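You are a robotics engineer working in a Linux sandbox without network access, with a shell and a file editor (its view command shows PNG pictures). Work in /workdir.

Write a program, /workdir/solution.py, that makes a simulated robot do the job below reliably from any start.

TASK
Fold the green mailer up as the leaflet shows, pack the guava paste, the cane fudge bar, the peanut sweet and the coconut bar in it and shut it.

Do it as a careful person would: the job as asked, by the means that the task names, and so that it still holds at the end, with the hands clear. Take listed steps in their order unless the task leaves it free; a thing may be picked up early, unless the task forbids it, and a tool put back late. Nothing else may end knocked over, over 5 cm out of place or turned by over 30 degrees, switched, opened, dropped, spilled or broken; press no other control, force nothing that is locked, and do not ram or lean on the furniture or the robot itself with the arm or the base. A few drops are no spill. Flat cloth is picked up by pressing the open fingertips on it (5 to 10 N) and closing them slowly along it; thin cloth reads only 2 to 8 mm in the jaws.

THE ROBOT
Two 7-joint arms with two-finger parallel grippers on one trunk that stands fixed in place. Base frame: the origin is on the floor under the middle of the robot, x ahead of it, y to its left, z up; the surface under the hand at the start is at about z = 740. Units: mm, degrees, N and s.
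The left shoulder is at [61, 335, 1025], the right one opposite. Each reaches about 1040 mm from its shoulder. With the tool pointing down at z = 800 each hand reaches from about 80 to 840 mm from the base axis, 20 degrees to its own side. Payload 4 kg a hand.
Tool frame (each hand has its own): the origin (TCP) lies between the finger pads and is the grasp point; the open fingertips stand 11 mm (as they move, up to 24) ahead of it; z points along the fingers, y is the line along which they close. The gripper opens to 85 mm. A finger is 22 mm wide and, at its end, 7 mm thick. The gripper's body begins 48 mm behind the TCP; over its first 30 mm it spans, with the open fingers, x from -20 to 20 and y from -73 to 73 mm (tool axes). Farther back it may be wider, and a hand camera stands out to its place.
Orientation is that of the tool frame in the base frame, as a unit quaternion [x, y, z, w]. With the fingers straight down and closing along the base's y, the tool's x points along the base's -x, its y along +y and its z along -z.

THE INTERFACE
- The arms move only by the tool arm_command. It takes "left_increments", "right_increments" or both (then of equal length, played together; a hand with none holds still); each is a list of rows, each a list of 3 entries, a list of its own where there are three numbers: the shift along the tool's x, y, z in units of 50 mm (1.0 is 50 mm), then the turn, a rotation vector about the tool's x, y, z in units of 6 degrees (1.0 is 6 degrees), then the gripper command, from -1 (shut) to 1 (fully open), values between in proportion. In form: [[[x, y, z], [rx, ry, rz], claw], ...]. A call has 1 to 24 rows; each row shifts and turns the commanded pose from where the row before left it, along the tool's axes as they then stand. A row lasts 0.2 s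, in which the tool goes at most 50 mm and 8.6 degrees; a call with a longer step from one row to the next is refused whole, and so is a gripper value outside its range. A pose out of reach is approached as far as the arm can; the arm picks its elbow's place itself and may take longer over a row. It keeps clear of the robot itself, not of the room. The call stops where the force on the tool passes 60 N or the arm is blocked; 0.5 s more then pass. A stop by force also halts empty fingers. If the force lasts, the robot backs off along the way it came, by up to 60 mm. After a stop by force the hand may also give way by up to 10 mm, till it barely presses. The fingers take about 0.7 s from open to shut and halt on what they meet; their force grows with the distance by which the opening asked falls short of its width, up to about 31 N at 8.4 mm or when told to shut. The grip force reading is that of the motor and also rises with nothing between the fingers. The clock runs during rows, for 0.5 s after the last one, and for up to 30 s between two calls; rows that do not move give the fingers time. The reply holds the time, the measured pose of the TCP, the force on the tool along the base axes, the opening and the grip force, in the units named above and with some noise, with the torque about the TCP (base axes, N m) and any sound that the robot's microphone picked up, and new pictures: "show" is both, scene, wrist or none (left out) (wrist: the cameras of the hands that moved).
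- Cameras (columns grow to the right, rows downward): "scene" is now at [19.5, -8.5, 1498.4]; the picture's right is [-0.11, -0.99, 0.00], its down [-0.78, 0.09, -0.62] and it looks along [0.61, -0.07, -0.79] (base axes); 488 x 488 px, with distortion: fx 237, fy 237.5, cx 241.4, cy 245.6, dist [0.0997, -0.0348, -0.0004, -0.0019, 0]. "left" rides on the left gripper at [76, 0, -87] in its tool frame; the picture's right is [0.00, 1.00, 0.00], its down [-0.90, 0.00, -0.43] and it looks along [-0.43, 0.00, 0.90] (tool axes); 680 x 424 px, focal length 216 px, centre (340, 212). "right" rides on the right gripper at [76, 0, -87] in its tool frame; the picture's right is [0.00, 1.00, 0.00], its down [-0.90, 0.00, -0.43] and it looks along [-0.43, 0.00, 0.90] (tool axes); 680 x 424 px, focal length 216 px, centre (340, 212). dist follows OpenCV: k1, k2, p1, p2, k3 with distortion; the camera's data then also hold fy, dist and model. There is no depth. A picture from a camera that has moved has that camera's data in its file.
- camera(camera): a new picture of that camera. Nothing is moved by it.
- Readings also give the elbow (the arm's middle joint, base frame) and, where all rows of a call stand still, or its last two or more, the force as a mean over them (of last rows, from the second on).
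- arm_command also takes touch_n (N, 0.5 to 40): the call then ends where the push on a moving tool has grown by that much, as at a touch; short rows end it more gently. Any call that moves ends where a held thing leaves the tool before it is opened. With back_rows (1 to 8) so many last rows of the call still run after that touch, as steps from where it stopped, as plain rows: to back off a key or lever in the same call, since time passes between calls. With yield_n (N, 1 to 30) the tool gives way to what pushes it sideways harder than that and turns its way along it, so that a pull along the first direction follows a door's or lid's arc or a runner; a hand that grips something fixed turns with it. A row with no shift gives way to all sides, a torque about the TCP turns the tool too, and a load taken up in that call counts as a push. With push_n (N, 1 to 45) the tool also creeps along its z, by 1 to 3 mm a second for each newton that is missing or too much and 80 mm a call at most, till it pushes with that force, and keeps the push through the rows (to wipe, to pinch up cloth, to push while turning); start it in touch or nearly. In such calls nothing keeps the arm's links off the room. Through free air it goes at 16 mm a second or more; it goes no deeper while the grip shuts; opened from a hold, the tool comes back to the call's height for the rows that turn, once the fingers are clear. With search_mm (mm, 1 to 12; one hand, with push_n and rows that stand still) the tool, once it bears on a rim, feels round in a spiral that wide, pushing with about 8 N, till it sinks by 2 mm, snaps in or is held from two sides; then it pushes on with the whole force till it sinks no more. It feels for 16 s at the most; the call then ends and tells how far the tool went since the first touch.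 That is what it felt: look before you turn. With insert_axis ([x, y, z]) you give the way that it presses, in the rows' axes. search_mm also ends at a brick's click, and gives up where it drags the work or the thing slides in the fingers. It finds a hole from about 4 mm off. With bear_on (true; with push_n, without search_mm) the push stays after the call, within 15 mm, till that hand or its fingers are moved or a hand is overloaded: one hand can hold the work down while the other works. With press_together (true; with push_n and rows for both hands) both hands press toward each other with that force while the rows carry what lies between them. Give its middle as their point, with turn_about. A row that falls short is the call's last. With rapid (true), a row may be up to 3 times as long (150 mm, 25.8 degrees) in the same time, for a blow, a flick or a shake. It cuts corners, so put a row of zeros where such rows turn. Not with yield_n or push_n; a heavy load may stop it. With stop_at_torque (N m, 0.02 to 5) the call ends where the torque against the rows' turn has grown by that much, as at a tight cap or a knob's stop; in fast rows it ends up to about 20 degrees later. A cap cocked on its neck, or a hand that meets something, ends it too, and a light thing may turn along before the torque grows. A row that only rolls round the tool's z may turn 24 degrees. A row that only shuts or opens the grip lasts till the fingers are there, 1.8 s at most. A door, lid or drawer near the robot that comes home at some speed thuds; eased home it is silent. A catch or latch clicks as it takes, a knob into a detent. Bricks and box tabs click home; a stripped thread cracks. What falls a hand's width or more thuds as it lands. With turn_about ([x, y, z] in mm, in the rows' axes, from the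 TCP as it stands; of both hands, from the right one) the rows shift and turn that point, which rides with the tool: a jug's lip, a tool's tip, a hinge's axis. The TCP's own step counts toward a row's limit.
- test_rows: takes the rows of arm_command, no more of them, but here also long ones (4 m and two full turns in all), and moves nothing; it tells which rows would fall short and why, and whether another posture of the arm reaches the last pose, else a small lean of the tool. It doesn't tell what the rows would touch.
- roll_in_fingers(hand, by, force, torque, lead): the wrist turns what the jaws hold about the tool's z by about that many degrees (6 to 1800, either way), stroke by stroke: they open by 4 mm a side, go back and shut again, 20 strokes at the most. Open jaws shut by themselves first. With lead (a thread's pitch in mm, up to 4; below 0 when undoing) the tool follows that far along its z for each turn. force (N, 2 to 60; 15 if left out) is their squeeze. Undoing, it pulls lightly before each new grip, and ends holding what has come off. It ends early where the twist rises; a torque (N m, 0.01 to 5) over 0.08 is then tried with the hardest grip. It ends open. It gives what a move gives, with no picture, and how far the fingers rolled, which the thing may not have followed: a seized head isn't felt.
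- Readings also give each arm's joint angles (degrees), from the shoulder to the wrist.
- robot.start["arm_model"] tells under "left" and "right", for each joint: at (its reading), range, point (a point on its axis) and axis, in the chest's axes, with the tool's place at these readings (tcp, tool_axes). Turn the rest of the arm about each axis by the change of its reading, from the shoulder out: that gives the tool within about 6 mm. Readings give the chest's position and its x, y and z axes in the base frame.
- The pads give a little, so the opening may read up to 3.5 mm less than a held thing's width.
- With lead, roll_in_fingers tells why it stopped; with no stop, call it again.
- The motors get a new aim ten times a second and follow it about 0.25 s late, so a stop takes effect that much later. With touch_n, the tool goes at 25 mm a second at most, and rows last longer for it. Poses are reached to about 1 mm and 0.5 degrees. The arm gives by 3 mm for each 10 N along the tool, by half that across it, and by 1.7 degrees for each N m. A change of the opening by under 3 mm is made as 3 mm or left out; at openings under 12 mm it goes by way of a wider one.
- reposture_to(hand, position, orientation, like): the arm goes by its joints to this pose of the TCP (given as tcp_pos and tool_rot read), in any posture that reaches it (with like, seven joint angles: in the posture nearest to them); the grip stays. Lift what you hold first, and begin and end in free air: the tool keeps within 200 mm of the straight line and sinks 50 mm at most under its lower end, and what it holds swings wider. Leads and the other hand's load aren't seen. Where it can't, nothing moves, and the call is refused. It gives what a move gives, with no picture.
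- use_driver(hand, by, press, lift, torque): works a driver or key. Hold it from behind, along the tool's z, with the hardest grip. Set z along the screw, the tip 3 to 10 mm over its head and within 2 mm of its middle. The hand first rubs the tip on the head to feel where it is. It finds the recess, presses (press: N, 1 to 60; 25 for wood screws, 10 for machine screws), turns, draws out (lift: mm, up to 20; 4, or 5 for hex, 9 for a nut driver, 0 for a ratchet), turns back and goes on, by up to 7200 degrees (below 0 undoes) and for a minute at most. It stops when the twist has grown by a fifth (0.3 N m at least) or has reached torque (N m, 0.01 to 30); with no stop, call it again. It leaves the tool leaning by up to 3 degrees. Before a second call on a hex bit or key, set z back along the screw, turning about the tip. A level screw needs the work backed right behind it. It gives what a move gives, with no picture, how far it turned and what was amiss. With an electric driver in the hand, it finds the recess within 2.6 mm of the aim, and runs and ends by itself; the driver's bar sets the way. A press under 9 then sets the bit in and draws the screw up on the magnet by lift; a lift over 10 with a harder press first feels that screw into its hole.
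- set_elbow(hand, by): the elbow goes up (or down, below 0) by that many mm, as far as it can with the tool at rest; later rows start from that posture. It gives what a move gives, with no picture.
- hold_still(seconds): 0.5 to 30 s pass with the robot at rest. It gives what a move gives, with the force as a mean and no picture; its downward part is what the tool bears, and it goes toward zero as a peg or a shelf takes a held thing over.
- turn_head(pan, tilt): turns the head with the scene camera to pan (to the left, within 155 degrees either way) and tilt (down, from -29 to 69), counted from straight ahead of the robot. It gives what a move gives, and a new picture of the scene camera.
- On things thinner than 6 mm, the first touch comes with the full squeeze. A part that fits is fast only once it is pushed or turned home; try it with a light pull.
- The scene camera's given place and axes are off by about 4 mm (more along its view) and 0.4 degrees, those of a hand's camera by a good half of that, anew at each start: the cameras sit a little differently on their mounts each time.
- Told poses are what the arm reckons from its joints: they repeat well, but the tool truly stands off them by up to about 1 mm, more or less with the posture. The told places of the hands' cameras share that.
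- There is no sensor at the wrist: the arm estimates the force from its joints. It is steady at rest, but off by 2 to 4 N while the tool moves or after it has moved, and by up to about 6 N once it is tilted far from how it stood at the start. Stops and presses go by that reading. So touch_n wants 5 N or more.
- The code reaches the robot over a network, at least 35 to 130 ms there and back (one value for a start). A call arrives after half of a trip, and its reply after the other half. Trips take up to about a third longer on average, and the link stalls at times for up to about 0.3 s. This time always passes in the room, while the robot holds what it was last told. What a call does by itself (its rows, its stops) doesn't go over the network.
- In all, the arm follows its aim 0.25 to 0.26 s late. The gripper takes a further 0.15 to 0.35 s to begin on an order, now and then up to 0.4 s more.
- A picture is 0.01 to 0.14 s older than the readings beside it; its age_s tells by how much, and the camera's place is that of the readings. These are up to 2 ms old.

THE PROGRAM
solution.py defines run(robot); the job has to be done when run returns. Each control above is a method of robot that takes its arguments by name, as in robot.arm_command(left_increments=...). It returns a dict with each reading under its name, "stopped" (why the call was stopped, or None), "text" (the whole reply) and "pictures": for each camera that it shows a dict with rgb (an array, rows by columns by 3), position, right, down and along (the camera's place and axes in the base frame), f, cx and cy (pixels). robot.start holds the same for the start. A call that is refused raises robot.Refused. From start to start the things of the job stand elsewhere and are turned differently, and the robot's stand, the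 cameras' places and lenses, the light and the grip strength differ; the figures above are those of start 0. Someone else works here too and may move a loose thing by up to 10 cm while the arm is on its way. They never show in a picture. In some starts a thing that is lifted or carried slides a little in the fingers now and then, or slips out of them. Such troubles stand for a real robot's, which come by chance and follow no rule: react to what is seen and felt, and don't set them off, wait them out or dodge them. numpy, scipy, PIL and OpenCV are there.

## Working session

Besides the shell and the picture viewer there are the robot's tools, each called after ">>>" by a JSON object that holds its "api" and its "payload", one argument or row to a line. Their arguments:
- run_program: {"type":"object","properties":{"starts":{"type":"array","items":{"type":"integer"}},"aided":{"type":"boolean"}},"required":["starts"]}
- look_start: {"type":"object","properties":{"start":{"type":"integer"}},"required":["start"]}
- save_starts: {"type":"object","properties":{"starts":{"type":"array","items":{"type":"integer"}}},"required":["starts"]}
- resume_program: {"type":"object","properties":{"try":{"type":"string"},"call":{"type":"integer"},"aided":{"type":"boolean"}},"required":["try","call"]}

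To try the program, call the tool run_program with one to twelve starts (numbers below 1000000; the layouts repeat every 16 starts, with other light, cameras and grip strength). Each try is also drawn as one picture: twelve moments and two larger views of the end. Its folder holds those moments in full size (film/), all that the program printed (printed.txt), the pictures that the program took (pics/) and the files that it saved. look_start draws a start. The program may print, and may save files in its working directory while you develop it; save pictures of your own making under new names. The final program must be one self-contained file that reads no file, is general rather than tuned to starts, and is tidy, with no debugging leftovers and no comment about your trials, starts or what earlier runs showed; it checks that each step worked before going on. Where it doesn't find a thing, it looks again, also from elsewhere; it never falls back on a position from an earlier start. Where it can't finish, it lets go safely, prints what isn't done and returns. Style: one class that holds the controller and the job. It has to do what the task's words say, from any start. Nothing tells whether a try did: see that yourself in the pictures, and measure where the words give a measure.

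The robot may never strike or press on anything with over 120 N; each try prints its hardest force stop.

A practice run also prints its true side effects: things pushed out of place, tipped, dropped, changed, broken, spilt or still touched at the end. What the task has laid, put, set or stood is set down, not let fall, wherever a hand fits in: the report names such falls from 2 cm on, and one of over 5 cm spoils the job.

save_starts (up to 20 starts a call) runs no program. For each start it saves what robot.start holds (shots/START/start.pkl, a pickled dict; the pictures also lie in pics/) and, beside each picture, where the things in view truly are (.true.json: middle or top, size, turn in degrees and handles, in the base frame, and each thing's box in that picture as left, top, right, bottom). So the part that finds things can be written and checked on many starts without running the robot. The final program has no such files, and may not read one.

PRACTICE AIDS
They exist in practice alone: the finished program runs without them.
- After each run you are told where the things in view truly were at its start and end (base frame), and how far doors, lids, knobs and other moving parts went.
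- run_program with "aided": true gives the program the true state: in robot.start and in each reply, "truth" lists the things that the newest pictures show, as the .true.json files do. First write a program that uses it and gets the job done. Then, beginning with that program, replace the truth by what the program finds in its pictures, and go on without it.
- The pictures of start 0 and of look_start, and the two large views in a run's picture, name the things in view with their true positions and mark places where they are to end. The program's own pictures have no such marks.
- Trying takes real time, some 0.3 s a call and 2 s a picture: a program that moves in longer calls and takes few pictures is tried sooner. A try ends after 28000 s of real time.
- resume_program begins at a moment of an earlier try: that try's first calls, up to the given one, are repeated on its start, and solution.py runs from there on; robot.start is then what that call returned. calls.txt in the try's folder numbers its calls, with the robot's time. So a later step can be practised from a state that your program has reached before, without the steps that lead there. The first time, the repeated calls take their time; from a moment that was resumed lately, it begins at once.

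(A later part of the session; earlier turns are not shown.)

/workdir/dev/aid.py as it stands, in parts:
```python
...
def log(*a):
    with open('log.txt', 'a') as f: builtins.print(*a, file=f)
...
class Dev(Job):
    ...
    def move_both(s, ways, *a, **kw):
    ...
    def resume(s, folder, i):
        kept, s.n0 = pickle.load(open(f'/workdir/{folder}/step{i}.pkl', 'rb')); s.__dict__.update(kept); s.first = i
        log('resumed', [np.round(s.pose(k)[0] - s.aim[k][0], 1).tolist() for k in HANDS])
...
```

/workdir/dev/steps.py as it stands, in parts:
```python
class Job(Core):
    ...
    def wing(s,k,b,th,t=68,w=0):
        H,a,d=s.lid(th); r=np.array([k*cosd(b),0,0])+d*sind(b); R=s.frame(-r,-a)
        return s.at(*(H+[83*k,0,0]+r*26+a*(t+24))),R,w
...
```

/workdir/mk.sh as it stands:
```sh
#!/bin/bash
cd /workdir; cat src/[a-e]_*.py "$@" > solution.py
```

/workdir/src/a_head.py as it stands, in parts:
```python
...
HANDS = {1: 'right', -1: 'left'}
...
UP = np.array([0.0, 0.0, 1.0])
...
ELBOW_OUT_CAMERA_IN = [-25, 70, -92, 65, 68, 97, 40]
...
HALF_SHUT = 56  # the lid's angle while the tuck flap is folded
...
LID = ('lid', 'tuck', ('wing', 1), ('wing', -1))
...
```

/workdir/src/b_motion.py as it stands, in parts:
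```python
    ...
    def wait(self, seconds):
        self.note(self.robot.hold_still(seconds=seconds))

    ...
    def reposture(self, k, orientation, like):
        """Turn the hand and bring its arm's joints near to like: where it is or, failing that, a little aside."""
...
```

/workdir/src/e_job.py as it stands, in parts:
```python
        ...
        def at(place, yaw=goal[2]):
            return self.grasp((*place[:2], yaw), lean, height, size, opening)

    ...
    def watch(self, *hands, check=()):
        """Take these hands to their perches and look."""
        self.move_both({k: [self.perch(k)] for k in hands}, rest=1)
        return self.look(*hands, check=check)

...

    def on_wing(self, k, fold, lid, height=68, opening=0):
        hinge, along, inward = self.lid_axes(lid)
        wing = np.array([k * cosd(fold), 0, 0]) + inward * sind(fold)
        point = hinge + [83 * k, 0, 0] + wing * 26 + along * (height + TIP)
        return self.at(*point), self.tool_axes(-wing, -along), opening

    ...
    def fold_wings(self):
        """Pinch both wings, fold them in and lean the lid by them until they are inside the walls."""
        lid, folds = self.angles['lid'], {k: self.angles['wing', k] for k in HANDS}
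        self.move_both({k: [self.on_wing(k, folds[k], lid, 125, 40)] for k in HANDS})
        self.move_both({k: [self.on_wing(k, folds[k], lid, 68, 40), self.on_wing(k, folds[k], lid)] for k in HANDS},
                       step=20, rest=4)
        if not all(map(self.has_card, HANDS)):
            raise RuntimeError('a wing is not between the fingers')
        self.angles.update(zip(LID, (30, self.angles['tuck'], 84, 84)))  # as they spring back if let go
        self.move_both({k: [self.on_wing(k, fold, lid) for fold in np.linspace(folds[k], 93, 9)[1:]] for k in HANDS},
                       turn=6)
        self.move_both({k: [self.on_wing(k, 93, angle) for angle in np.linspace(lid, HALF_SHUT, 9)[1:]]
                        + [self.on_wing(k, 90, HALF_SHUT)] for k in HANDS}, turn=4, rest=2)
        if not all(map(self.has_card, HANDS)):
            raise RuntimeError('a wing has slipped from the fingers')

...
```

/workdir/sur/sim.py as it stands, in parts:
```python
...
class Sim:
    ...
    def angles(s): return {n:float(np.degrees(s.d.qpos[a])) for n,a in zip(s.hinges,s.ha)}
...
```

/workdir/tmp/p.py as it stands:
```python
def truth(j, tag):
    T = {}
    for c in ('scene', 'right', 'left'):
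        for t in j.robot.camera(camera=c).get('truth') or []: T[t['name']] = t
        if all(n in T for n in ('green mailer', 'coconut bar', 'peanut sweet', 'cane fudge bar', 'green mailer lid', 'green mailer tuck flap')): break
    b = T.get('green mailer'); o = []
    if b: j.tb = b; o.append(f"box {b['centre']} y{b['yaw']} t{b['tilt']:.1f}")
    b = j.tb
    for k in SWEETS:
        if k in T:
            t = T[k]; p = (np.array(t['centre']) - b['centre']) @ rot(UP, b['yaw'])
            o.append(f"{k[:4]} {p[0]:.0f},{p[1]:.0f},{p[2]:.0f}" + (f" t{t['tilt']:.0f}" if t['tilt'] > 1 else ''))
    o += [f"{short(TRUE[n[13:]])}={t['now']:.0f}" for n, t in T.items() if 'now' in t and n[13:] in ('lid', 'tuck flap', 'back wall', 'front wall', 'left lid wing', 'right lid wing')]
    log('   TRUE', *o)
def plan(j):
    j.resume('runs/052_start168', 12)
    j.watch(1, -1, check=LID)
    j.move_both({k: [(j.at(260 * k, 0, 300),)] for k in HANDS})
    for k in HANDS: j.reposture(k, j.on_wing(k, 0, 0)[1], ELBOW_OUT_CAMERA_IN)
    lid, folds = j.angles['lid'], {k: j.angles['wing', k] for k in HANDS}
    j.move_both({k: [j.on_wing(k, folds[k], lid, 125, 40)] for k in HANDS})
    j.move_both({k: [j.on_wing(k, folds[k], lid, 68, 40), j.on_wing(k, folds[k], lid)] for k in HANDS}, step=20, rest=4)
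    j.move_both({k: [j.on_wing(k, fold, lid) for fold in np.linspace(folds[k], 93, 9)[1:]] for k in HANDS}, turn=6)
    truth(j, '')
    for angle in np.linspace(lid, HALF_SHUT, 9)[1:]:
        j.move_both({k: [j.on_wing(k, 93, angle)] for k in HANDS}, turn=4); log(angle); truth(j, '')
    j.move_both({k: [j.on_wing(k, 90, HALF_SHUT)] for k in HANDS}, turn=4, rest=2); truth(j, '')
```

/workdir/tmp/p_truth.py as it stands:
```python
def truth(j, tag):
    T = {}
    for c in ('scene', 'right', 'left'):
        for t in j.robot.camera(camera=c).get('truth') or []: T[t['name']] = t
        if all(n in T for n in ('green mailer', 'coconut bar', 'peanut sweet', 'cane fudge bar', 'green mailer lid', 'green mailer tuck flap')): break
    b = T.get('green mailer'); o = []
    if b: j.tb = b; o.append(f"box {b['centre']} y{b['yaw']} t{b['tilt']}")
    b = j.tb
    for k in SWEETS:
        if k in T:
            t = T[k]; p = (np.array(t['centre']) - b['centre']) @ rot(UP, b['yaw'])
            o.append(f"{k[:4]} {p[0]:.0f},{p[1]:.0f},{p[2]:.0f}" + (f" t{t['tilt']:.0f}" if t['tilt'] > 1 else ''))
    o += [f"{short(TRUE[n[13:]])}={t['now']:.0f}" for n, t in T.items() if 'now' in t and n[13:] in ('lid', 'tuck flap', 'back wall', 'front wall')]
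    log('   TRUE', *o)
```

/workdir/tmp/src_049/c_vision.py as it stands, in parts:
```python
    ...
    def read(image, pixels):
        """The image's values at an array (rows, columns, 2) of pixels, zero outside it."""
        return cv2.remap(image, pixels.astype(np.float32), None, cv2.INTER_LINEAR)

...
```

>>> {"api": "resume_program", "payload": {
  "try": "052_start168",
  "call": 403,
  "aided": true
}}

```text
start 168: the program ran to its end; ended at 653 s after 34 calls; force stops 0; side effects: sweet box right dust is still touched; sweet box left dust is still touched; picture: runs/054_start168/film.png
truly, at the start (base frame, mm): green mailer middle [578.0, -11.0, 741.0], turned -53.0 degrees; guava paste middle [803.0, 299.0, 750.0], turned -64.0 degrees; green mailer inside top [582.0, -8.0, 743.0], turned -53.0 degrees; cane fudge bar middle [596.0, 225.0, 750.0], turned 68.0 degrees; peanut sweet middle [599.0, -327.0, 749.0], turned 136.0 degrees; coconut bar middle [471.0, -269.0, 749.0], turned -103.0 degrees; green mailer right front ear middle [581.0, -151.0, 741.0], turned to -0.0 degrees (shut 90.0, open 0.0); green mailer front wall middle [512.0, -60.0, 741.0], turned to 0.0 degrees (shut 90.0, open 0.0); green mailer left inner wall middle [467.0, 139.0, 741.0], turned to 0.0 degrees (shut 90.0, open 0.0); green mailer right outer wall middle [652.0, -109.0, 741.0], turned to -0.0 degrees (shut 90.0, open 0.0); green mailer right wall top middle [671.0, -135.0, 741.0], turned to 0.0 degrees (shut 90.0, open 0.0); green mailer left wall top middle [486.0, 113.0, 741.0], turned to 0.0 degrees (shut 90.0, open 0.0); green mailer right inner wall middle [690.0, -160.0, 741.0], turned to 0.0 degrees (shut 90.0, open 0.0);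 green mailer left outer wall middle [505.0, 87.0, 741.0], turned to -0.0 degrees (shut 90.0, open 0.0); green mailer left front ear middle [445.0, 32.0, 741.0], turned to -0.0 degrees (shut 90.0, open 0.0); green mailer left back ear middle [576.0, 129.0, 741.0], turned to 0.0 degrees (shut 90.0, open 0.0)
truly, at the end (base frame, mm): green mailer middle [593.0, -1.0, 742.0], turned -90.0 degrees; green mailer inside top [597.0, -1.0, 743.0], turned -90.0 degrees; peanut sweet middle [591.0, 30.0, 772.0], turned 179.0 degrees; coconut bar middle [592.0, -29.0, 772.0], turned 1.0 degrees; green mailer left lid wing middle [590.0, 82.0, 813.0], turned to 89.4 degrees (shut 90.0, open 0.0); green mailer right lid wing middle [590.0, -83.0, 813.0], turned to 89.6 degrees (shut 90.0, open 0.0); green mailer left wall top middle [593.0, 90.0, 800.0], turned to 87.7 degrees (shut 90.0, open 0.0); green mailer right wall top middle [593.0, -91.0, 799.0], turned to 93.4 degrees (shut 90.0, open 0.0); green mailer left inner wall middle [593.0, 86.0, 771.0], turned to 91.6 degrees (shut 90.0, open 0.0); green mailer right inner wall middle [593.0, -87.0, 771.0], turned to 85.9 degrees (shut 90.0, open 0.0); green mailer right outer wall middle [593.0, -94.0, 771.0], turned to 89.5 degrees (shut 90.0, open 0.0); green mailer left outer wall middle [593.0, 93.0, 771.0], turned to 89.5 degrees (shut 90.0, open 0.0); green mailer tuck flap middle [539.0, -1.0, 874.0], turned to -0.0 degrees (shut 90.0, open 0.0); green mailer lid middle [603.0, -1.0, 830.0], turned to 53.6 degrees (shut 90.0, open 0.0); green mailer front wall middle [539.0, -1.0, 770.0], turned to 89.4 degrees (shut 90.0, open 0.0); green mailer back wall middle [647.0, -1.0, 771.0], turned to 91.3 degrees (shut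 90.0, open 0.0)
truly, parts that move: green mailer right front ear turns from 90 (shut) to 0 (open) degrees: -0 at the start, -0 to 89.5 on the way, 89.5 at the end; green mailer front wall turns from 90 (shut) to 0 (open) degrees: 0 at the start, 0 to 89.4 on the way, 89.4 at the end; green mailer left inner wall turns from 90 (shut) to 0 (open) degrees: 0 at the start, 0 to 91.6 on the way, 91.6 at the end; green mailer right outer wall turns from 90 (shut) to 0 (open) degrees: -0 at the start, -0 to 89.5 on the way, 89.5 at the end; green mailer right wall top turns from 90 (shut) to 0 (open) degrees: 0 at the start, 0 to 93.4 on the way, 93.4 at the end; green mailer left wall top turns from 90 (shut) to 0 (open) degrees: 0 at the start, 0 to 87.7 on the way, 87.7 at the end; green mailer right inner wall turns from 90 (shut) to 0 (open) degrees: 0 at the start, 0 to 85.9 on the way, 85.9 at the end; green mailer left outer wall turns from 90 (shut) to 0 (open) degrees: -0 at the start, -0 to 89.5 on the way, 89.5 at the end
```

```bash
cd /workdir; ./mk.sh; cut -c1-220 runs/054_start168/log.txt; ls runs/054_start168/pics | grep png | tr '\n' ' '
```

```text
resumed [[-0.3, 0.1, -0.8], [-0.2, -0.3, 0.2]]
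[plan:1537] 616.6
  look plan#0 591.1,-0.8,-89.9 err 0.1,0.2,0.1 Rwin=12/8 Lwin=3/0 gw 0.83,0.064
[plan:1538] 619.4
[plan:1541] 634.5
[plan:1542] 638.8 R w=2.7/26N L w=2.7/26N
[plan:1543] 642.6 R w=3.1/26N L w=3.1/26N
   TRUE box [593.0, -1.0, 742.0] y-90.0 t0.0 guav -28,2,11 cane 30,2,11 pean -31,0,30 coco 28,3,30 Lwin=92 Rwin=93 tuck=-0 lid=4
[plan:1546] 643.6 R w=3.1/26N L w=3.1/26N
12.095064568225379
   TRUE box [594.0, -1.0, 742.0] y-90.0 t0.0 guav -28,2,11 cane 30,2,11 pean -31,0,30 coco 27,2,30 Lwin=92 Rwin=93 tuck=-0 lid=10
[plan:1546] 644.6 R w=3.1/27N L w=3.1/26N
18.367198201336038
   TRUE box [594.0, -1.0, 742.0] y-90.0 t0.0 guav -28,2,11 cane 30,2,11 pean -31,0,30 coco 28,2,30 Lwin=92 Rwin=93 tuck=-0 lid=16
[plan:1546] 645.7 R w=3.1/26N L w=3.1/25N
24.6393318344467
   TRUE box [594.0, -1.0, 742.0] y-90.0 t1.0 guav -29,2,12 cane 30,2,12 pean -31,-1,31 coco 27,2,31 Lwin=92 Rwin=93 tuck=-0 lid=22
[plan:1546] 646.9 R w=3.1/26N L w=3.1/26N
30.911465467557356
   TRUE box [594.0, -1.0, 742.0] y-90.0 t1.0 guav -28,2,12 cane 30,2,12 pean -31,-1,31 coco 27,1,31 Lwin=92 Rwin=93 tuck=-0 lid=28
[plan:1546] 647.9 R w=3.1/26N L w=3.1/26N
37.18359910066802
   TRUE box [594.0, 0.0, 742.0] y-90.0 t0.0 guav -28,2,11 cane 31,2,11 pean -30,-2,30 coco 28,1,30 Lwin=92 Rwin=93 tuck=-0 lid=35
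[plan:1546] 649.0 R w=3.1/26N L w=3.1/26N
43.45573273377868
   TRUE box [593.0, 0.0, 742.0] y-90.0 t0.0 guav -28,3,11 cane 31,3,11 pean -30,-1,30 coco 28,2,30 Lwin=92 Rwin=92 tuck=-0 lid=41
[plan:1546] 650.0 R w=3.1/26N L w=3.1/25N
49.72786636688934
   TRUE box [594.0, -1.0, 742.0] y-90.0 t0.0 guav -29,2,11 cane 30,2,11 pean -31,-2,30 coco 28,-2,30 Lwin=92 Rwin=92 tuck=-0 lid=47
[plan:1546] 651.0 R w=3.1/26N L w=3.1/26N
56.0
   TRUE box [594.0, 0.0, 742.0] y-90.0 t1.0 guav -28,2,12 cane 30,3,12 pean -30,-2,30 coco 29,-2,30 Lwin=92 Rwin=92 tuck=-0 lid=53 front=89 back=91
[plan:1547] 652.3 R w=3.1/26N L w=3.1/25N
   TRUE box [593.0, -1.0, 742.0] y-90.0 t0.0 pean -31,-2,30 coco 28,-1,30 Lwin=89 Rwin=90 tuck=-0 lid=54 front=89 back=91
451_scene.png 452_right.png 453_left.png 460_scene.png 462_scene.png 464_scene.png 466_scene.png 468_scene.png 470_scene.png 471_right.png 473_scene.png 475_scene.png 477_scene.png 478_right.png 479_left.png 481_scene.png 482_right.png 483_left.png 
```

```bash
cd /workdir; cat > tmp/mkp.py <<'E'
import sys
s=open('tmp/p_truth.py').read().replace("t{b['tilt']}","t{b['tilt']:.1f}")
s+='''def plan(j):
    j.resume('runs/052_start168', 12)
    j.watch(1, -1, check=LID)
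    j.move_both({k: [(j.at(260 * k, 0, 300),)] for k in HANDS})
    for k in HANDS: j.reposture(k, j.on_wing(k, 0, 0)[1], ELBOW_OUT_CAMERA_IN)
    lid, folds = j.angles['lid'], {k: j.angles['wing', k] for k in HANDS}
    j.move_both({k: [j.on_wing(k, folds[k], lid, 125, 40)] for k in HANDS})
    j.move_both({k: [j.on_wing(k, folds[k], lid, 68, 40), j.on_wing(k, folds[k], lid)] for k in HANDS}, step=20, rest=4)
    j.move_both({k: [j.on_wing(k, fold, lid) for fold in np.linspace(folds[k], 93, 9)[1:]] for k in HANDS}, turn=6)
    truth(j, '')
    def low(p, dh): return (p[0] + UP * dh, *p[1:])
    for dh, turn in %s:
        log('dh', dh, 'turn', turn)
        j.move_both({k: [low(j.on_wing(k, 93, lid), dh)] for k in HANDS})
        j.move_both({k: [low(j.on_wing(k, 93, a), dh) for a in np.linspace(lid, HALF_SHUT, 9)[1:]] for k in HANDS}, turn=turn, rest=2); truth(j, '')
        log([j.state[h + '_force'] for h in HANDS.values()])
        j.move_both({k: [low(j.on_wing(k, 93, a), dh) for a in np.linspace(HALF_SHUT, lid, 9)[1:]] for k in HANDS}, turn=turn, rest=2); truth(j, '')
''' % sys.argv[1]
open('tmp/p.py','w').write(s)
E
python3 tmp/mkp.py "[(-3,4),(-3,4),(-3,4),(-1.5,4),(-1.5,4),(0,4),(0,4),(0,4),(2,4),(2,4)]"; ./mk.sh dev/aid.py tmp/p.py
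```

```text
(no output)
```

>>> {"api": "resume_program", "payload": {
  "try": "052_start168",
  "call": 403,
  "aided": true
}}

```text
start 168: the program ran to its end; ended at 737 s after 101 calls; force stops 0; side effects: sweet box right dust is still touched; sweet box left dust is still touched; picture: runs/055_start168/film.png
truly, at the start (base frame, mm): green mailer middle [578.0, -11.0, 741.0], turned -53.0 degrees; guava paste middle [803.0, 299.0, 750.0], turned -64.0 degrees; green mailer inside top [582.0, -8.0, 743.0], turned -53.0 degrees; cane fudge bar middle [596.0, 225.0, 750.0], turned 68.0 degrees; peanut sweet middle [599.0, -327.0, 749.0], turned 136.0 degrees; coconut bar middle [471.0, -269.0, 749.0], turned -103.0 degrees; green mailer right front ear middle [581.0, -151.0, 741.0], turned to -0.0 degrees (shut 90.0, open 0.0); green mailer front wall middle [512.0, -60.0, 741.0], turned to 0.0 degrees (shut 90.0, open 0.0); green mailer left inner wall middle [467.0, 139.0, 741.0], turned to 0.0 degrees (shut 90.0, open 0.0); green mailer right outer wall middle [652.0, -109.0, 741.0], turned to -0.0 degrees (shut 90.0, open 0.0); green mailer right wall top middle [671.0, -135.0, 741.0], turned to 0.0 degrees (shut 90.0, open 0.0); green mailer left wall top middle [486.0, 113.0, 741.0], turned to 0.0 degrees (shut 90.0, open 0.0); green mailer right inner wall middle [690.0, -160.0, 741.0], turned to 0.0 degrees (shut 90.0, open 0.0); green mailer left outer wall middle [505.0, 87.0, 741.0], turned to -0.0 degrees (shut 90.0, open 0.0); green mailer left front ear middle [445.0, 32.0, 741.0], turned to -0.0 degrees (shut 90.0, open 0.0); green mailer left back ear middle [576.0, 129.0, 741.0], turned to 0.0 degrees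 (shut 90.0, open 0.0)
truly, at the end (base frame, mm): green mailer middle [608.0, -1.0, 741.0], turned -90.0 degrees; green mailer inside top [612.0, -1.0, 743.0], turned -90.0 degrees; peanut sweet middle [592.0, 30.0, 772.0], turned 178.0 degrees; coconut bar middle [591.0, -29.0, 772.0], turned 0.0 degrees; green mailer right lid wing middle [632.0, -82.0, 848.0], turned to 92.1 degrees (shut 90.0, open 0.0); green mailer left lid wing middle [632.0, 80.0, 848.0], turned to 92.6 degrees (shut 90.0, open 0.0); green mailer tuck flap middle [640.0, -1.0, 928.0], turned to -0.0 degrees (shut 90.0, open 0.0); green mailer right wall top middle [608.0, -91.0, 799.0], turned to 93.2 degrees (shut 90.0, open 0.0); green mailer left wall top middle [608.0, 89.0, 800.0], turned to 87.6 degrees (shut 90.0, open 0.0); green mailer lid middle [653.0, -1.0, 851.0], turned to 11.1 degrees (shut 90.0, open 0.0); green mailer left inner wall middle [608.0, 86.0, 771.0], turned to 91.7 degrees (shut 90.0, open 0.0); green mailer right inner wall middle [608.0, -87.0, 771.0], turned to 86.1 degrees (shut 90.0, open 0.0); green mailer right outer wall middle [608.0, -94.0, 771.0], turned to 89.5 degrees (shut 90.0, open 0.0); green mailer left outer wall middle [608.0, 93.0, 771.0], turned to 89.5 degrees (shut 90.0, open 0.0); green mailer back wall middle [662.0, -1.0, 771.0], turned to 89.0 degrees (shut 90.0, open 0.0); green mailer front wall middle [553.0, -1.0, 770.0], turned to 89.5 degrees (shut 90.0, open 0.0)
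truly, parts that move: green mailer right front ear turns from 90 (shut) to 0 (open) degrees: -0 at the start, -0 to 89.5 on the way, 89.5 at the end; green mailer front wall turns from 90 (shut) to 0 (open) degrees: 0 at the start, 0 to 89.5 on the way, 89.5 at the end; green mailer left inner wall turns from 90 (shut) to 0 (open) degrees: 0 at the start, 0 to 91.7 on the way, 91.7 at the end; green mailer right outer wall turns from 90 (shut) to 0 (open) degrees: -0 at the start, -0 to 89.5 on the way, 89.5 at the end; green mailer right wall top turns from 90 (shut) to 0 (open) degrees: 0 at the start, 0 to 93.4 on the way, 93.2 at the end; green mailer left wall top turns from 90 (shut) to 0 (open) degrees: 0 at the start, 0 to 87.7 on the way, 87.6 at the end; green mailer right inner wall turns from 90 (shut) to 0 (open) degrees: 0 at the start, 0 to 86.1 on the way, 86.1 at the end; green mailer left outer wall turns from 90 (shut) to 0 (open) degrees: -0 at the start, -0 to 89.5 on the way, 89.5 at the end
```

```bash
cd /workdir; ./mk.sh; grep -v "^\[plan:[0-9]*\] [0-9.]* R w=[^ ]* L w=[^ ]*$" runs/055_start168/log.txt | cut -c1-200
```

```text
resumed [[-0.3, 0.1, -0.8], [-0.2, -0.3, 0.2]]
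[plan:1537] 616.6
  look plan#0 591.1,-0.8,-89.9 err 0.1,0.2,0.1 Rwin=12/8 Lwin=3/0 gw 0.83,0.064
[plan:1538] 619.4
[plan:1541] 633.9
   TRUE box [593.0, 0.0, 742.0] y-90.0 t0.0 guav -28,2,11 cane 30,4,11 pean -30,0,30 coco 28,-18,30 tuck=-0 lid=5
dh -3 turn 4
[plan:1548] 641.8 R e=-1,-1,3 F=-1,1,3 w=3.1/26N L e=0,0,3 F=-0,-3,2 w=3.1/26N
   TRUE box [594.0, -1.0, 741.0] y-90.0 t0.0 guav -28,3,12 cane 30,4,12 pean -31,0,31 coco 28,-17,31 tuck=-0 lid=55 front=90 back=91
[[0.4, 0.4, 3.2], [0.0, -2.7, -0.6]]
   TRUE box [596.0, -1.0, 741.0] y-90.0 t0.0 pean -31,-1,31 coco 28,-17,31 tuck=-0 lid=9 back=89 front=90
dh -3 turn 4
   TRUE box [596.0, -1.0, 742.0] y-90.0 t0.0 pean -31,-2,30 coco 28,-17,30 tuck=-0 lid=56 front=90 back=91
[[0.8, 0.4, 2.5], [-0.2, -2.2, -1.1]]
   TRUE box [598.0, 0.0, 742.0] y-90.0 t0.0 pean -30,-2,30 coco 29,-16,30 tuck=-0 lid=11 back=89 front=90
dh -3 turn 4
   TRUE box [598.0, -1.0, 743.0] y-90.0 t1.0 tuck=-0 lid=56 front=90 back=91
[[0.1, 0.4, 2.8], [0.0, -3.6, -1.5]]
   TRUE box [599.0, -1.0, 742.0] y-90.0 t0.0 pean -31,-2,30 coco 28,-14,30 tuck=-0 lid=11 back=89 front=90
dh -1.5 turn 4
   TRUE box [600.0, -1.0, 744.0] y-90.0 t2.0 tuck=-0 lid=56 front=90 back=91
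[[-0.1, 1.9, 0.5], [-0.7, -2.5, -0.9]]
[plan:1551] 678.6 R w=3.1/26N L e=0,3,1 F=1,-1,1 w=3.1/26N
   TRUE box [600.0, -1.0, 742.0] y-90.0 t0.0 pean -31,-4,30 coco 28,-15,30 tuck=-0 lid=11 back=89 front=90
dh -1.5 turn 4
[plan:1548] 679.5 R w=3.1/26N L e=0,3,1 F=1,-1,1 w=3.1/26N
[plan:1549] 683.7 R w=3.1/26N L e=0,3,-0 F=3,0,-2 w=3.1/26N
   TRUE box [602.0, -1.0, 743.0] y-90.0 t2.0 pean -31,-8,31 t2 coco 28,-17,30 t2 tuck=-0 lid=56 front=90 back=91
[[1.8, 1.9, 1.8], [0.4, -3.2, -2.0]]
[plan:1551] 688.0 R e=-1,3,1 F=-2,-0,4 w=3.1/26N L e=0,3,2 F=2,-1,3 w=3.1/26N
   TRUE box [601.0, 0.0, 742.0] y-90.0 t0.0 pean -30,-5,30 coco 29,-14,30 tuck=-0 lid=11 back=89 front=90
dh 0 turn 4
[plan:1548] 689.0 R e=-1,3,-0 F=-1,0,2 w=3.1/25N L e=0,3,0 F=3,-1,1 w=3.1/26N
[plan:1549] 693.1 R w=3.1/26N L e=1,3,-0 F=2,-1,-0 w=3.1/26N
   TRUE box [603.0, -1.0, 744.0] y-90.0 t2.0 pean -31,-10,30 t2 coco 28,-17,30 t2 tuck=-0 lid=56 front=90 back=91
[[-0.7, 2.5, 2.2], [-0.9, -2.2, -0.2]]
[plan:1551] 697.5 R e=-1,3,1 F=-1,-2,3 w=3.1/26N L e=0,4,1 F=1,-1,2 w=3.1/26N
   TRUE box [602.0, 0.0, 742.0] y-90.0 t0.0 pean -30,-8,30 coco 29,-15,30 tuck=-0 lid=11 back=89 front=90
dh 0 turn 4
[plan:1548] 698.4 R e=-1,3,1 F=-1,-1,3 w=3.1/26N L e=0,4,1 F=1,-1,3 w=3.1/26N
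[plan:1549] 702.7 R e=-0,3,-1 F=-1,0,2 w=3.1/26N L e=0,3,0 F=4,-1,-0 w=3.1/26N
   TRUE box [605.0, -1.0, 744.0] y-90.0 t3.0 pean -31,-12,30 t3 coco 28,-17,30 t3 tuck=-0 lid=55 front=90 back=91
[[0.0, 1.1, 1.5], [-1.1, -3.6, -0.4]]
[plan:1551] 707.1 R e=-1,4,1 F=-1,-1,3 w=3.1/26N L e=0,5,2 F=3,-2,2 w=3.1/26N
   TRUE box [603.0, -1.0, 742.0] y-90.0 t0.0 pean -31,-9,30 coco 28,-14,30 tuck=-0 lid=11 back=89 front=90
dh 0 turn 4
[plan:1548] 708.0 R e=-1,4,1 F=-1,-1,3 w=3.1/26N L e=0,5,2 F=3,-2,2 w=3.1/26N
[plan:1549] 712.4 R e=-1,4,-1 F=-1,0,2 w=3.1/25N L e=0,4,-0 F=3,0,-1 w=3.1/26N
   TRUE box [606.0, 0.0, 744.0] y-90.0 t2.0 pean -30,-12,30 t2 coco 29,-16,30 t2 tuck=-0 lid=55 front=90 back=91
[[0.0, 0.9, 2.2], [0.4, -3.3, -0.8]]
[plan:1551] 716.9 R e=-1,4,1 F=-1,-1,5 w=3.1/26N L e=0,5,2 F=4,-0,4 w=3.1/25N
   TRUE box [605.0, 0.0, 742.0] y-90.0 t0.0 pean -30,-10,30 coco 29,-14,30 tuck=-0 lid=12 back=89 front=90
dh 2 turn 4
[plan:1548] 717.8 R e=-1,4,-0 F=-3,-0,1 w=3.1/26N L e=0,5,0 F=4,1,1 w=3.1/26N
[plan:1549] 722.2 R e=-0,4,-1 F=-2,0,1 w=3.1/26N L e=0,5,-0 F=5,-0,-1 w=3.1/25N
   TRUE box [609.0, -1.0, 745.0] y-90.0 t4.0 pean -31,-15,29 t4 coco 28,-18,29 t4 tuck=-0 lid=55 front=90 back=91
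[[0.1, 2.0, 1.4], [-0.4, -4.9, -0.8]]
[plan:1551] 726.8 R e=-1,5,1 F=-3,-1,3 w=3.1/27N L e=0,6,1 F=3,-1,2 w=3.1/26N
   TRUE box [606.0, -1.0, 742.0] y-90.0 t0.0 pean -31,-13,30 coco 28,-15,30 tuck=-0 lid=11 back=89 front=90
dh 2 turn 4
[plan:1548] 727.7 R e=-1,5,1 F=-3,-1,3 w=3.1/26N L e=0,6,1 F=3,-1,2 w=3.1/26N
[plan:1549] 732.2 R e=-1,5,-1 F=0,-0,3 w=3.1/26N L e=-0,5,-0 F=4,1,-1 w=3.1/26N
   TRUE box [611.0, 0.0, 745.0] y-90.0 t3.0 pean -30,-19,29 t3 coco 29,-20,29 t3 tuck=-0 lid=55 front=90 back=91
[[0.0, -0.1, 3.0], [0.7, -3.6, -1.2]]
[plan:1551] 736.8 R e=-0,6,1 F=-2,-1,4 w=3.1/26N L e=1,6,2 F=4,1,3 w=3.1/26N
   TRUE box [608.0, -1.0, 741.0] y-90.0 t0.0 pean -31,-16,31 coco 28,-17,31 tuck=-0 lid=11 back=89 front=90
```

```bash
cd /workdir; cat > tmp/mkp.py <<'E'
import sys
s=open('tmp/p_truth.py').read().replace("t{b['tilt']}","t{b['tilt']:.1f}")
s+='''def plan(j):
    dh, pause = %s
    j.resume('runs/052_start168', 12)
    j.wait(pause)
    j.watch(1, -1, check=LID)
    j.move_both({k: [(j.at(260 * k, 0, 300),)] for k in HANDS})
    for k in HANDS: j.reposture(k, j.on_wing(k, 0, 0)[1], ELBOW_OUT_CAMERA_IN)
    lid, folds = j.angles['lid'], {k: j.angles['wing', k] for k in HANDS}
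    def low(p): return (p[0] + UP * dh, *p[1:])
    j.move_both({k: [j.on_wing(k, folds[k], lid, 125, 40)] for k in HANDS})
    truth(j, '')
    j.move_both({k: [j.on_wing(k, folds[k], lid, 68, 40), j.on_wing(k, folds[k], lid)] for k in HANDS}, step=20, rest=4)
    truth(j, '')
    for _ in range(3):
        j.move_both({k: [low(j.on_wing(k, fold, lid)) for fold in np.linspace(folds[k], 93, 9)] for k in HANDS}, turn=6)
        truth(j, '')
        j.move_both({k: [low(j.on_wing(k, 93, a)) for a in np.linspace(lid, HALF_SHUT, 9)[1:]] for k in HANDS}, turn=4, rest=2); truth(j, '')
        j.move_both({k: [low(j.on_wing(k, 93, a)) for a in np.linspace(HALF_SHUT, lid, 9)[1:]] + [low(j.on_wing(k, fold, lid)) for fold in np.linspace(93, folds[k], 9)] for k in HANDS}, turn=6); truth(j, '')
''' % sys.argv[1]
s=s.replace("if all(n in T for n in ('green mailer', 'coconut bar', 'peanut sweet', 'cane fudge bar', 'green mailer lid', 'green mailer tuck flap')): break","if all(n in T for n in ('green mailer', 'coconut bar')): break")
open('tmp/p.py','w').write(s)
E
python3 tmp/mkp.py "-3, 0.7"; ./mk.sh dev/aid.py tmp/p.py
```

```text
(no output)
```

>>> {"api": "resume_program", "payload": {
  "try": "052_start168",
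  "call": 403,
  "aided": true
}}

```text
start 168: the program ran to its end; ended at 689 s after 33 calls; force stops 0; side effects: sweet box right dust is still touched; sweet box left dust is still touched; picture: runs/056_start168/film.png
truly, at the start (base frame, mm): green mailer middle [578.0, -11.0, 741.0], turned -53.0 degrees; guava paste middle [803.0, 299.0, 750.0], turned -64.0 degrees; green mailer inside top [582.0, -8.0, 743.0], turned -53.0 degrees; cane fudge bar middle [596.0, 225.0, 750.0], turned 68.0 degrees; peanut sweet middle [599.0, -327.0, 749.0], turned 136.0 degrees; coconut bar middle [471.0, -269.0, 749.0], turned -103.0 degrees; green mailer right front ear middle [581.0, -151.0, 741.0], turned to -0.0 degrees (shut 90.0, open 0.0); green mailer front wall middle [512.0, -60.0, 741.0], turned to 0.0 degrees (shut 90.0, open 0.0); green mailer left inner wall middle [467.0, 139.0, 741.0], turned to 0.0 degrees (shut 90.0, open 0.0); green mailer right outer wall middle [652.0, -109.0, 741.0], turned to -0.0 degrees (shut 90.0, open 0.0); green mailer right wall top middle [671.0, -135.0, 741.0], turned to 0.0 degrees (shut 90.0, open 0.0); green mailer left wall top middle [486.0, 113.0, 741.0], turned to 0.0 degrees (shut 90.0, open 0.0); green mailer right inner wall middle [690.0, -160.0, 741.0], turned to 0.0 degrees (shut 90.0, open 0.0); green mailer left outer wall middle [505.0, 87.0, 741.0], turned to -0.0 degrees (shut 90.0, open 0.0); green mailer left front ear middle [445.0, 32.0, 741.0], turned to -0.0 degrees (shut 90.0, open 0.0); green mailer left back ear middle [576.0, 129.0, 741.0], turned to 0.0 degrees (shut 90.0, open 0.0)
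truly, at the end (base frame, mm): green mailer middle [596.0, 0.0, 741.0], turned -90.0 degrees; guava paste middle [596.0, 28.0, 753.0], turned -180.0 degrees; green mailer inside top [600.0, 0.0, 743.0], turned -90.0 degrees; cane fudge bar middle [596.0, -31.0, 753.0], turned 0.0 degrees; peanut sweet middle [594.0, 30.0, 772.0], turned 179.0 degrees; coconut bar middle [597.0, -28.0, 772.0], turned 0.0 degrees; green mailer right lid wing middle [638.0, -103.0, 851.0], turned to 12.0 degrees (shut 90.0, open 0.0); green mailer left lid wing middle [640.0, 103.0, 852.0], turned to 4.1 degrees (shut 90.0, open 0.0); green mailer right wall top middle [596.0, -90.0, 799.0], turned to 93.2 degrees (shut 90.0, open 0.0); green mailer left wall top middle [595.0, 90.0, 800.0], turned to 87.6 degrees (shut 90.0, open 0.0); green mailer tuck flap middle [631.0, 0.0, 928.0], turned to -0.0 degrees (shut 90.0, open 0.0); green mailer lid middle [642.0, 0.0, 851.0], turned to 7.7 degrees (shut 90.0, open 0.0); green mailer right back ear middle [626.0, -90.0, 769.0], turned to 89.5 degrees (shut 90.0, open 0.0); green mailer right outer wall middle [596.0, -94.0, 771.0], turned to 89.5 degrees (shut 90.0, open 0.0); green mailer right inner wall middle [596.0, -86.0, 771.0], turned to 86.1 degrees (shut 90.0, open 0.0); green mailer left outer wall middle [595.0, 93.0, 771.0], turned to 89.5 degrees (shut 90.0, open 0.0)
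truly, parts that move: green mailer right front ear turns from 90 (shut) to 0 (open) degrees: -0 at the start, -0 to 89.5 on the way, 89.5 at the end; green mailer front wall turns from 90 (shut) to 0 (open) degrees: 0 at the start, 0 to 0 on the way, 0 at the end; green mailer left inner wall turns from 90 (shut) to 0 (open) degrees: 0 at the start, 0 to 91.7 on the way, 91.7 at the end; green mailer right outer wall turns from 90 (shut) to 0 (open) degrees: -0 at the start, -0 to 89.5 on the way, 89.5 at the end; green mailer right wall top turns from 90 (shut) to 0 (open) degrees: 0 at the start, 0 to 93.4 on the way, 93.2 at the end; green mailer left wall top turns from 90 (shut) to 0 (open) degrees: 0 at the start, 0 to 87.7 on the way, 87.6 at the end; green mailer right inner wall turns from 90 (shut) to 0 (open) degrees: 0 at the start, 0 to 86.1 on the way, 86.1 at the end; green mailer left outer wall turns from 90 (shut) to 0 (open) degrees: -0 at the start, -0 to 89.5 on the way, 89.5 at the end
```

```bash
cd /workdir; ./mk.sh; grep -v "^\[plan:[0-9]*\] [0-9.]* R w=[^ ]* L w=[^ ]*$" runs/056_start168/log.txt | cut -c1-200
```

```text
resumed [[-0.3, 0.1, -0.8], [-0.2, -0.3, 0.2]]
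[plan:1539] 617.8
  look plan#0 591.0,-0.6,-89.8 err 0.0,0.4,0.2 Rwin=11/8 Lwin=3/0 gw 0.83,0.065
[plan:1540] 620.6
[plan:1544] 636.4
   TRUE box [591.0, -1.0, 741.0] y-90.0 t0.0 guav -28,3,12 cane 30,2,12 pean -31,1,31 coco 27,3,31 tuck=-0 lid=-0
   TRUE box [591.0, -1.0, 741.0] y-90.0 t0.0 guav -28,3,12 cane 31,2,12 pean -31,1,31 coco 28,3,31 tuck=-0 lid=5
   TRUE box [593.0, -1.0, 741.0] y-90.0 t0.0 guav -28,2,12 cane 31,2,12 pean -31,1,31 coco 28,3,31 tuck=-0 lid=6
   TRUE box [592.0, 0.0, 741.0] y-90.0 t0.0 guav -28,3,12 cane 31,3,12 pean -30,1,31 coco 28,3,31
[plan:1552] 656.8 R e=0,0,2 F=-0,-0,8 w=3.1/26N L e=-1,1,3 F=0,3,2 w=3.1/26N
   TRUE box [595.0, -1.0, 741.0] y-90.0 t0.0 guav -29,2,12 cane 30,2,12 pean -31,0,31 coco 27,2,31 tuck=-0 lid=8
   TRUE box [594.0, -1.0, 741.0] y-90.0 t0.0 guav -28,3,12 cane 30,3,12 pean -31,1,31 coco 28,3,31 tuck=-0 lid=8
   TRUE box [593.0, 0.0, 741.0] y-90.0 t0.0 guav -28,2,12 cane 31,2,12 pean -30,0,31 coco 28,2,31
[plan:1552] 672.7 R e=0,1,2 F=-1,-1,6 w=3.1/26N L e=-2,0,3 F=-0,3,5 w=3.1/26N
   TRUE box [595.0, -1.0, 741.0] y-90.0 t0.0 guav -29,2,12 cane 30,2,12 pean -31,-1,31 coco 27,2,31 tuck=-0 lid=7
   TRUE box [595.0, -1.0, 741.0] y-90.0 t0.0 guav -29,2,12 cane 30,2,12 pean -31,-1,31 coco 27,2,31 tuck=-0 lid=7
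   TRUE box [593.0, 0.0, 741.0] y-90.0 t0.0 guav -28,1,12 cane 30,1,12 pean -30,-1,31 coco 28,1,31
[plan:1552] 688.8 R e=0,0,2 F=-0,-0,7 w=3.1/26N L e=-3,-0,2 F=0,1,6 w=3.1/26N
   TRUE box [596.0, 0.0, 741.0] y-90.0 t0.0 guav -28,0,12 cane 31,-0,12 pean -30,-2,31 coco 28,1,31 tuck=-0 lid=8
```

```bash
cd /workdir; python3 - <<'E'
def sub(f,a,b):
    s=open(f).read(); assert s.count(a)==1,(f,a,s.count(a)); open(f,'w').write(s.replace(a,b))
J='src/e_job.py'
sub(J,"""    def on_wing(self, k, fold, lid, height=68, opening=0):
        hinge""","""    def on_wing(self, k, fold, lid, height=68, opening=0, sink=3):
        \"\"\"The waypoint at a wing. The sink keeps the box flat on the table, so that the sweets don't slide forward.\"\"\"
        hinge""")
sub(J,"point = hinge + [83 * k, 0, 0] + wing * 26","point = hinge + [83 * k, 0, -sink] + wing * 26")
sub(J,"""        self.move_both({k: [self.on_wing(k, folds[k], lid, 68, 40), self.on_wing(k, folds[k], lid)] for k in HANDS},
                       step=20, rest=4)
""","""        self.move_both({k: [self.on_wing(k, folds[k], lid, 68, opening, sink=0) for opening in (40, 0)] for k in HANDS},
                       step=20, rest=4)
""")
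sub(J,"""        self.move_both({k: [self.on_wing(k, fold, lid) for fold in np.linspace(folds[k], 93, 9)[1:]] for k in HANDS},
                       turn=6)
""","""        self.move_both({k: [self.on_wing(k, fold, lid) for fold in np.linspace(folds[k], 93, 9)] for k in HANDS},
                       turn=6)
""")
E
./mk.sh; awk 'length>120' solution.py; diff tmp/solution_049.py solution.py; cp solution.py tmp/solution_057.py; ./mk.sh dev/aid.py
```

```text
5a6,7
> from contextlib import suppress
> 
218c220,221
<             self.move(k, self.drawn_back(k, 90), step=15)
---
>             with suppress(RuntimeError):  # as far as the arm can
>                 self.move(k, self.drawn_back(k, 90), step=15)
1085c1088
<         return 17 < self.edge[0] + self.edge[1] * y - x < 34
---
>         return 20 < self.edge[0] + self.edge[1] * y - x < 34
1088c1091
<         """Slide the box out until the front corners of its flat sides overhang the table's edge."""
---
>         """Slide the box out until the front corner of its flat left side overhangs the table's edge."""
1094c1097
<             elif all(map(self.overhangs, HANDS)):
---
>             elif self.overhangs(-1):
1228c1231
<             self.move_box(self.at_edge(19))
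---
>             self.move_box(self.at_edge(17))
1257c1260,1261
<     def on_wing(self, k, fold, lid, height=68, opening=0):
---
>     def on_wing(self, k, fold, lid, height=68, opening=0, sink=3):
>         """The waypoint at a wing. The sink keeps the box flat on the table, so that the sweets don't slide forward."""
1260c1264
<         point = hinge + [83 * k, 0, 0] + wing * 26 + along * (height + TIP)
---
>         point = hinge + [83 * k, 0, -sink] + wing * 26 + along * (height + TIP)
1287c1291
<         self.move_both({k: [self.on_wing(k, folds[k], lid, 68, 40), self.on_wing(k, folds[k], lid)] for k in HANDS},
---
>         self.move_both({k: [self.on_wing(k, folds[k], lid, 68, opening, sink=0) for opening in (40, 0)] for k in HANDS},
1292c1296
<         self.move_both({k: [self.on_wing(k, fold, lid) for fold in np.linspace(folds[k], 93, 9)[1:]] for k in HANDS},
---
>         self.move_both({k: [self.on_wing(k, fold, lid) for fold in np.linspace(folds[k], 93, 9)] for k in HANDS},
1348c1352
<         for u in (0, -40, 40, 0):
---
>         for u, depth in ((0, 48), (-40, 43), (40, 43), (0, 38)):  # the deeper the aim, the harder the press
1350,1351c1354,1355
<             self.move(k, on_lid(u, 48), step=5, rest=5)
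<             height = 48 + self.pose(k)[0][2] - self.aim[k][0][2]
---
>             self.move(k, on_lid(u, depth), step=5, rest=5)
>             height = depth + self.pose(k)[0][2] - self.aim[k][0][2]
```

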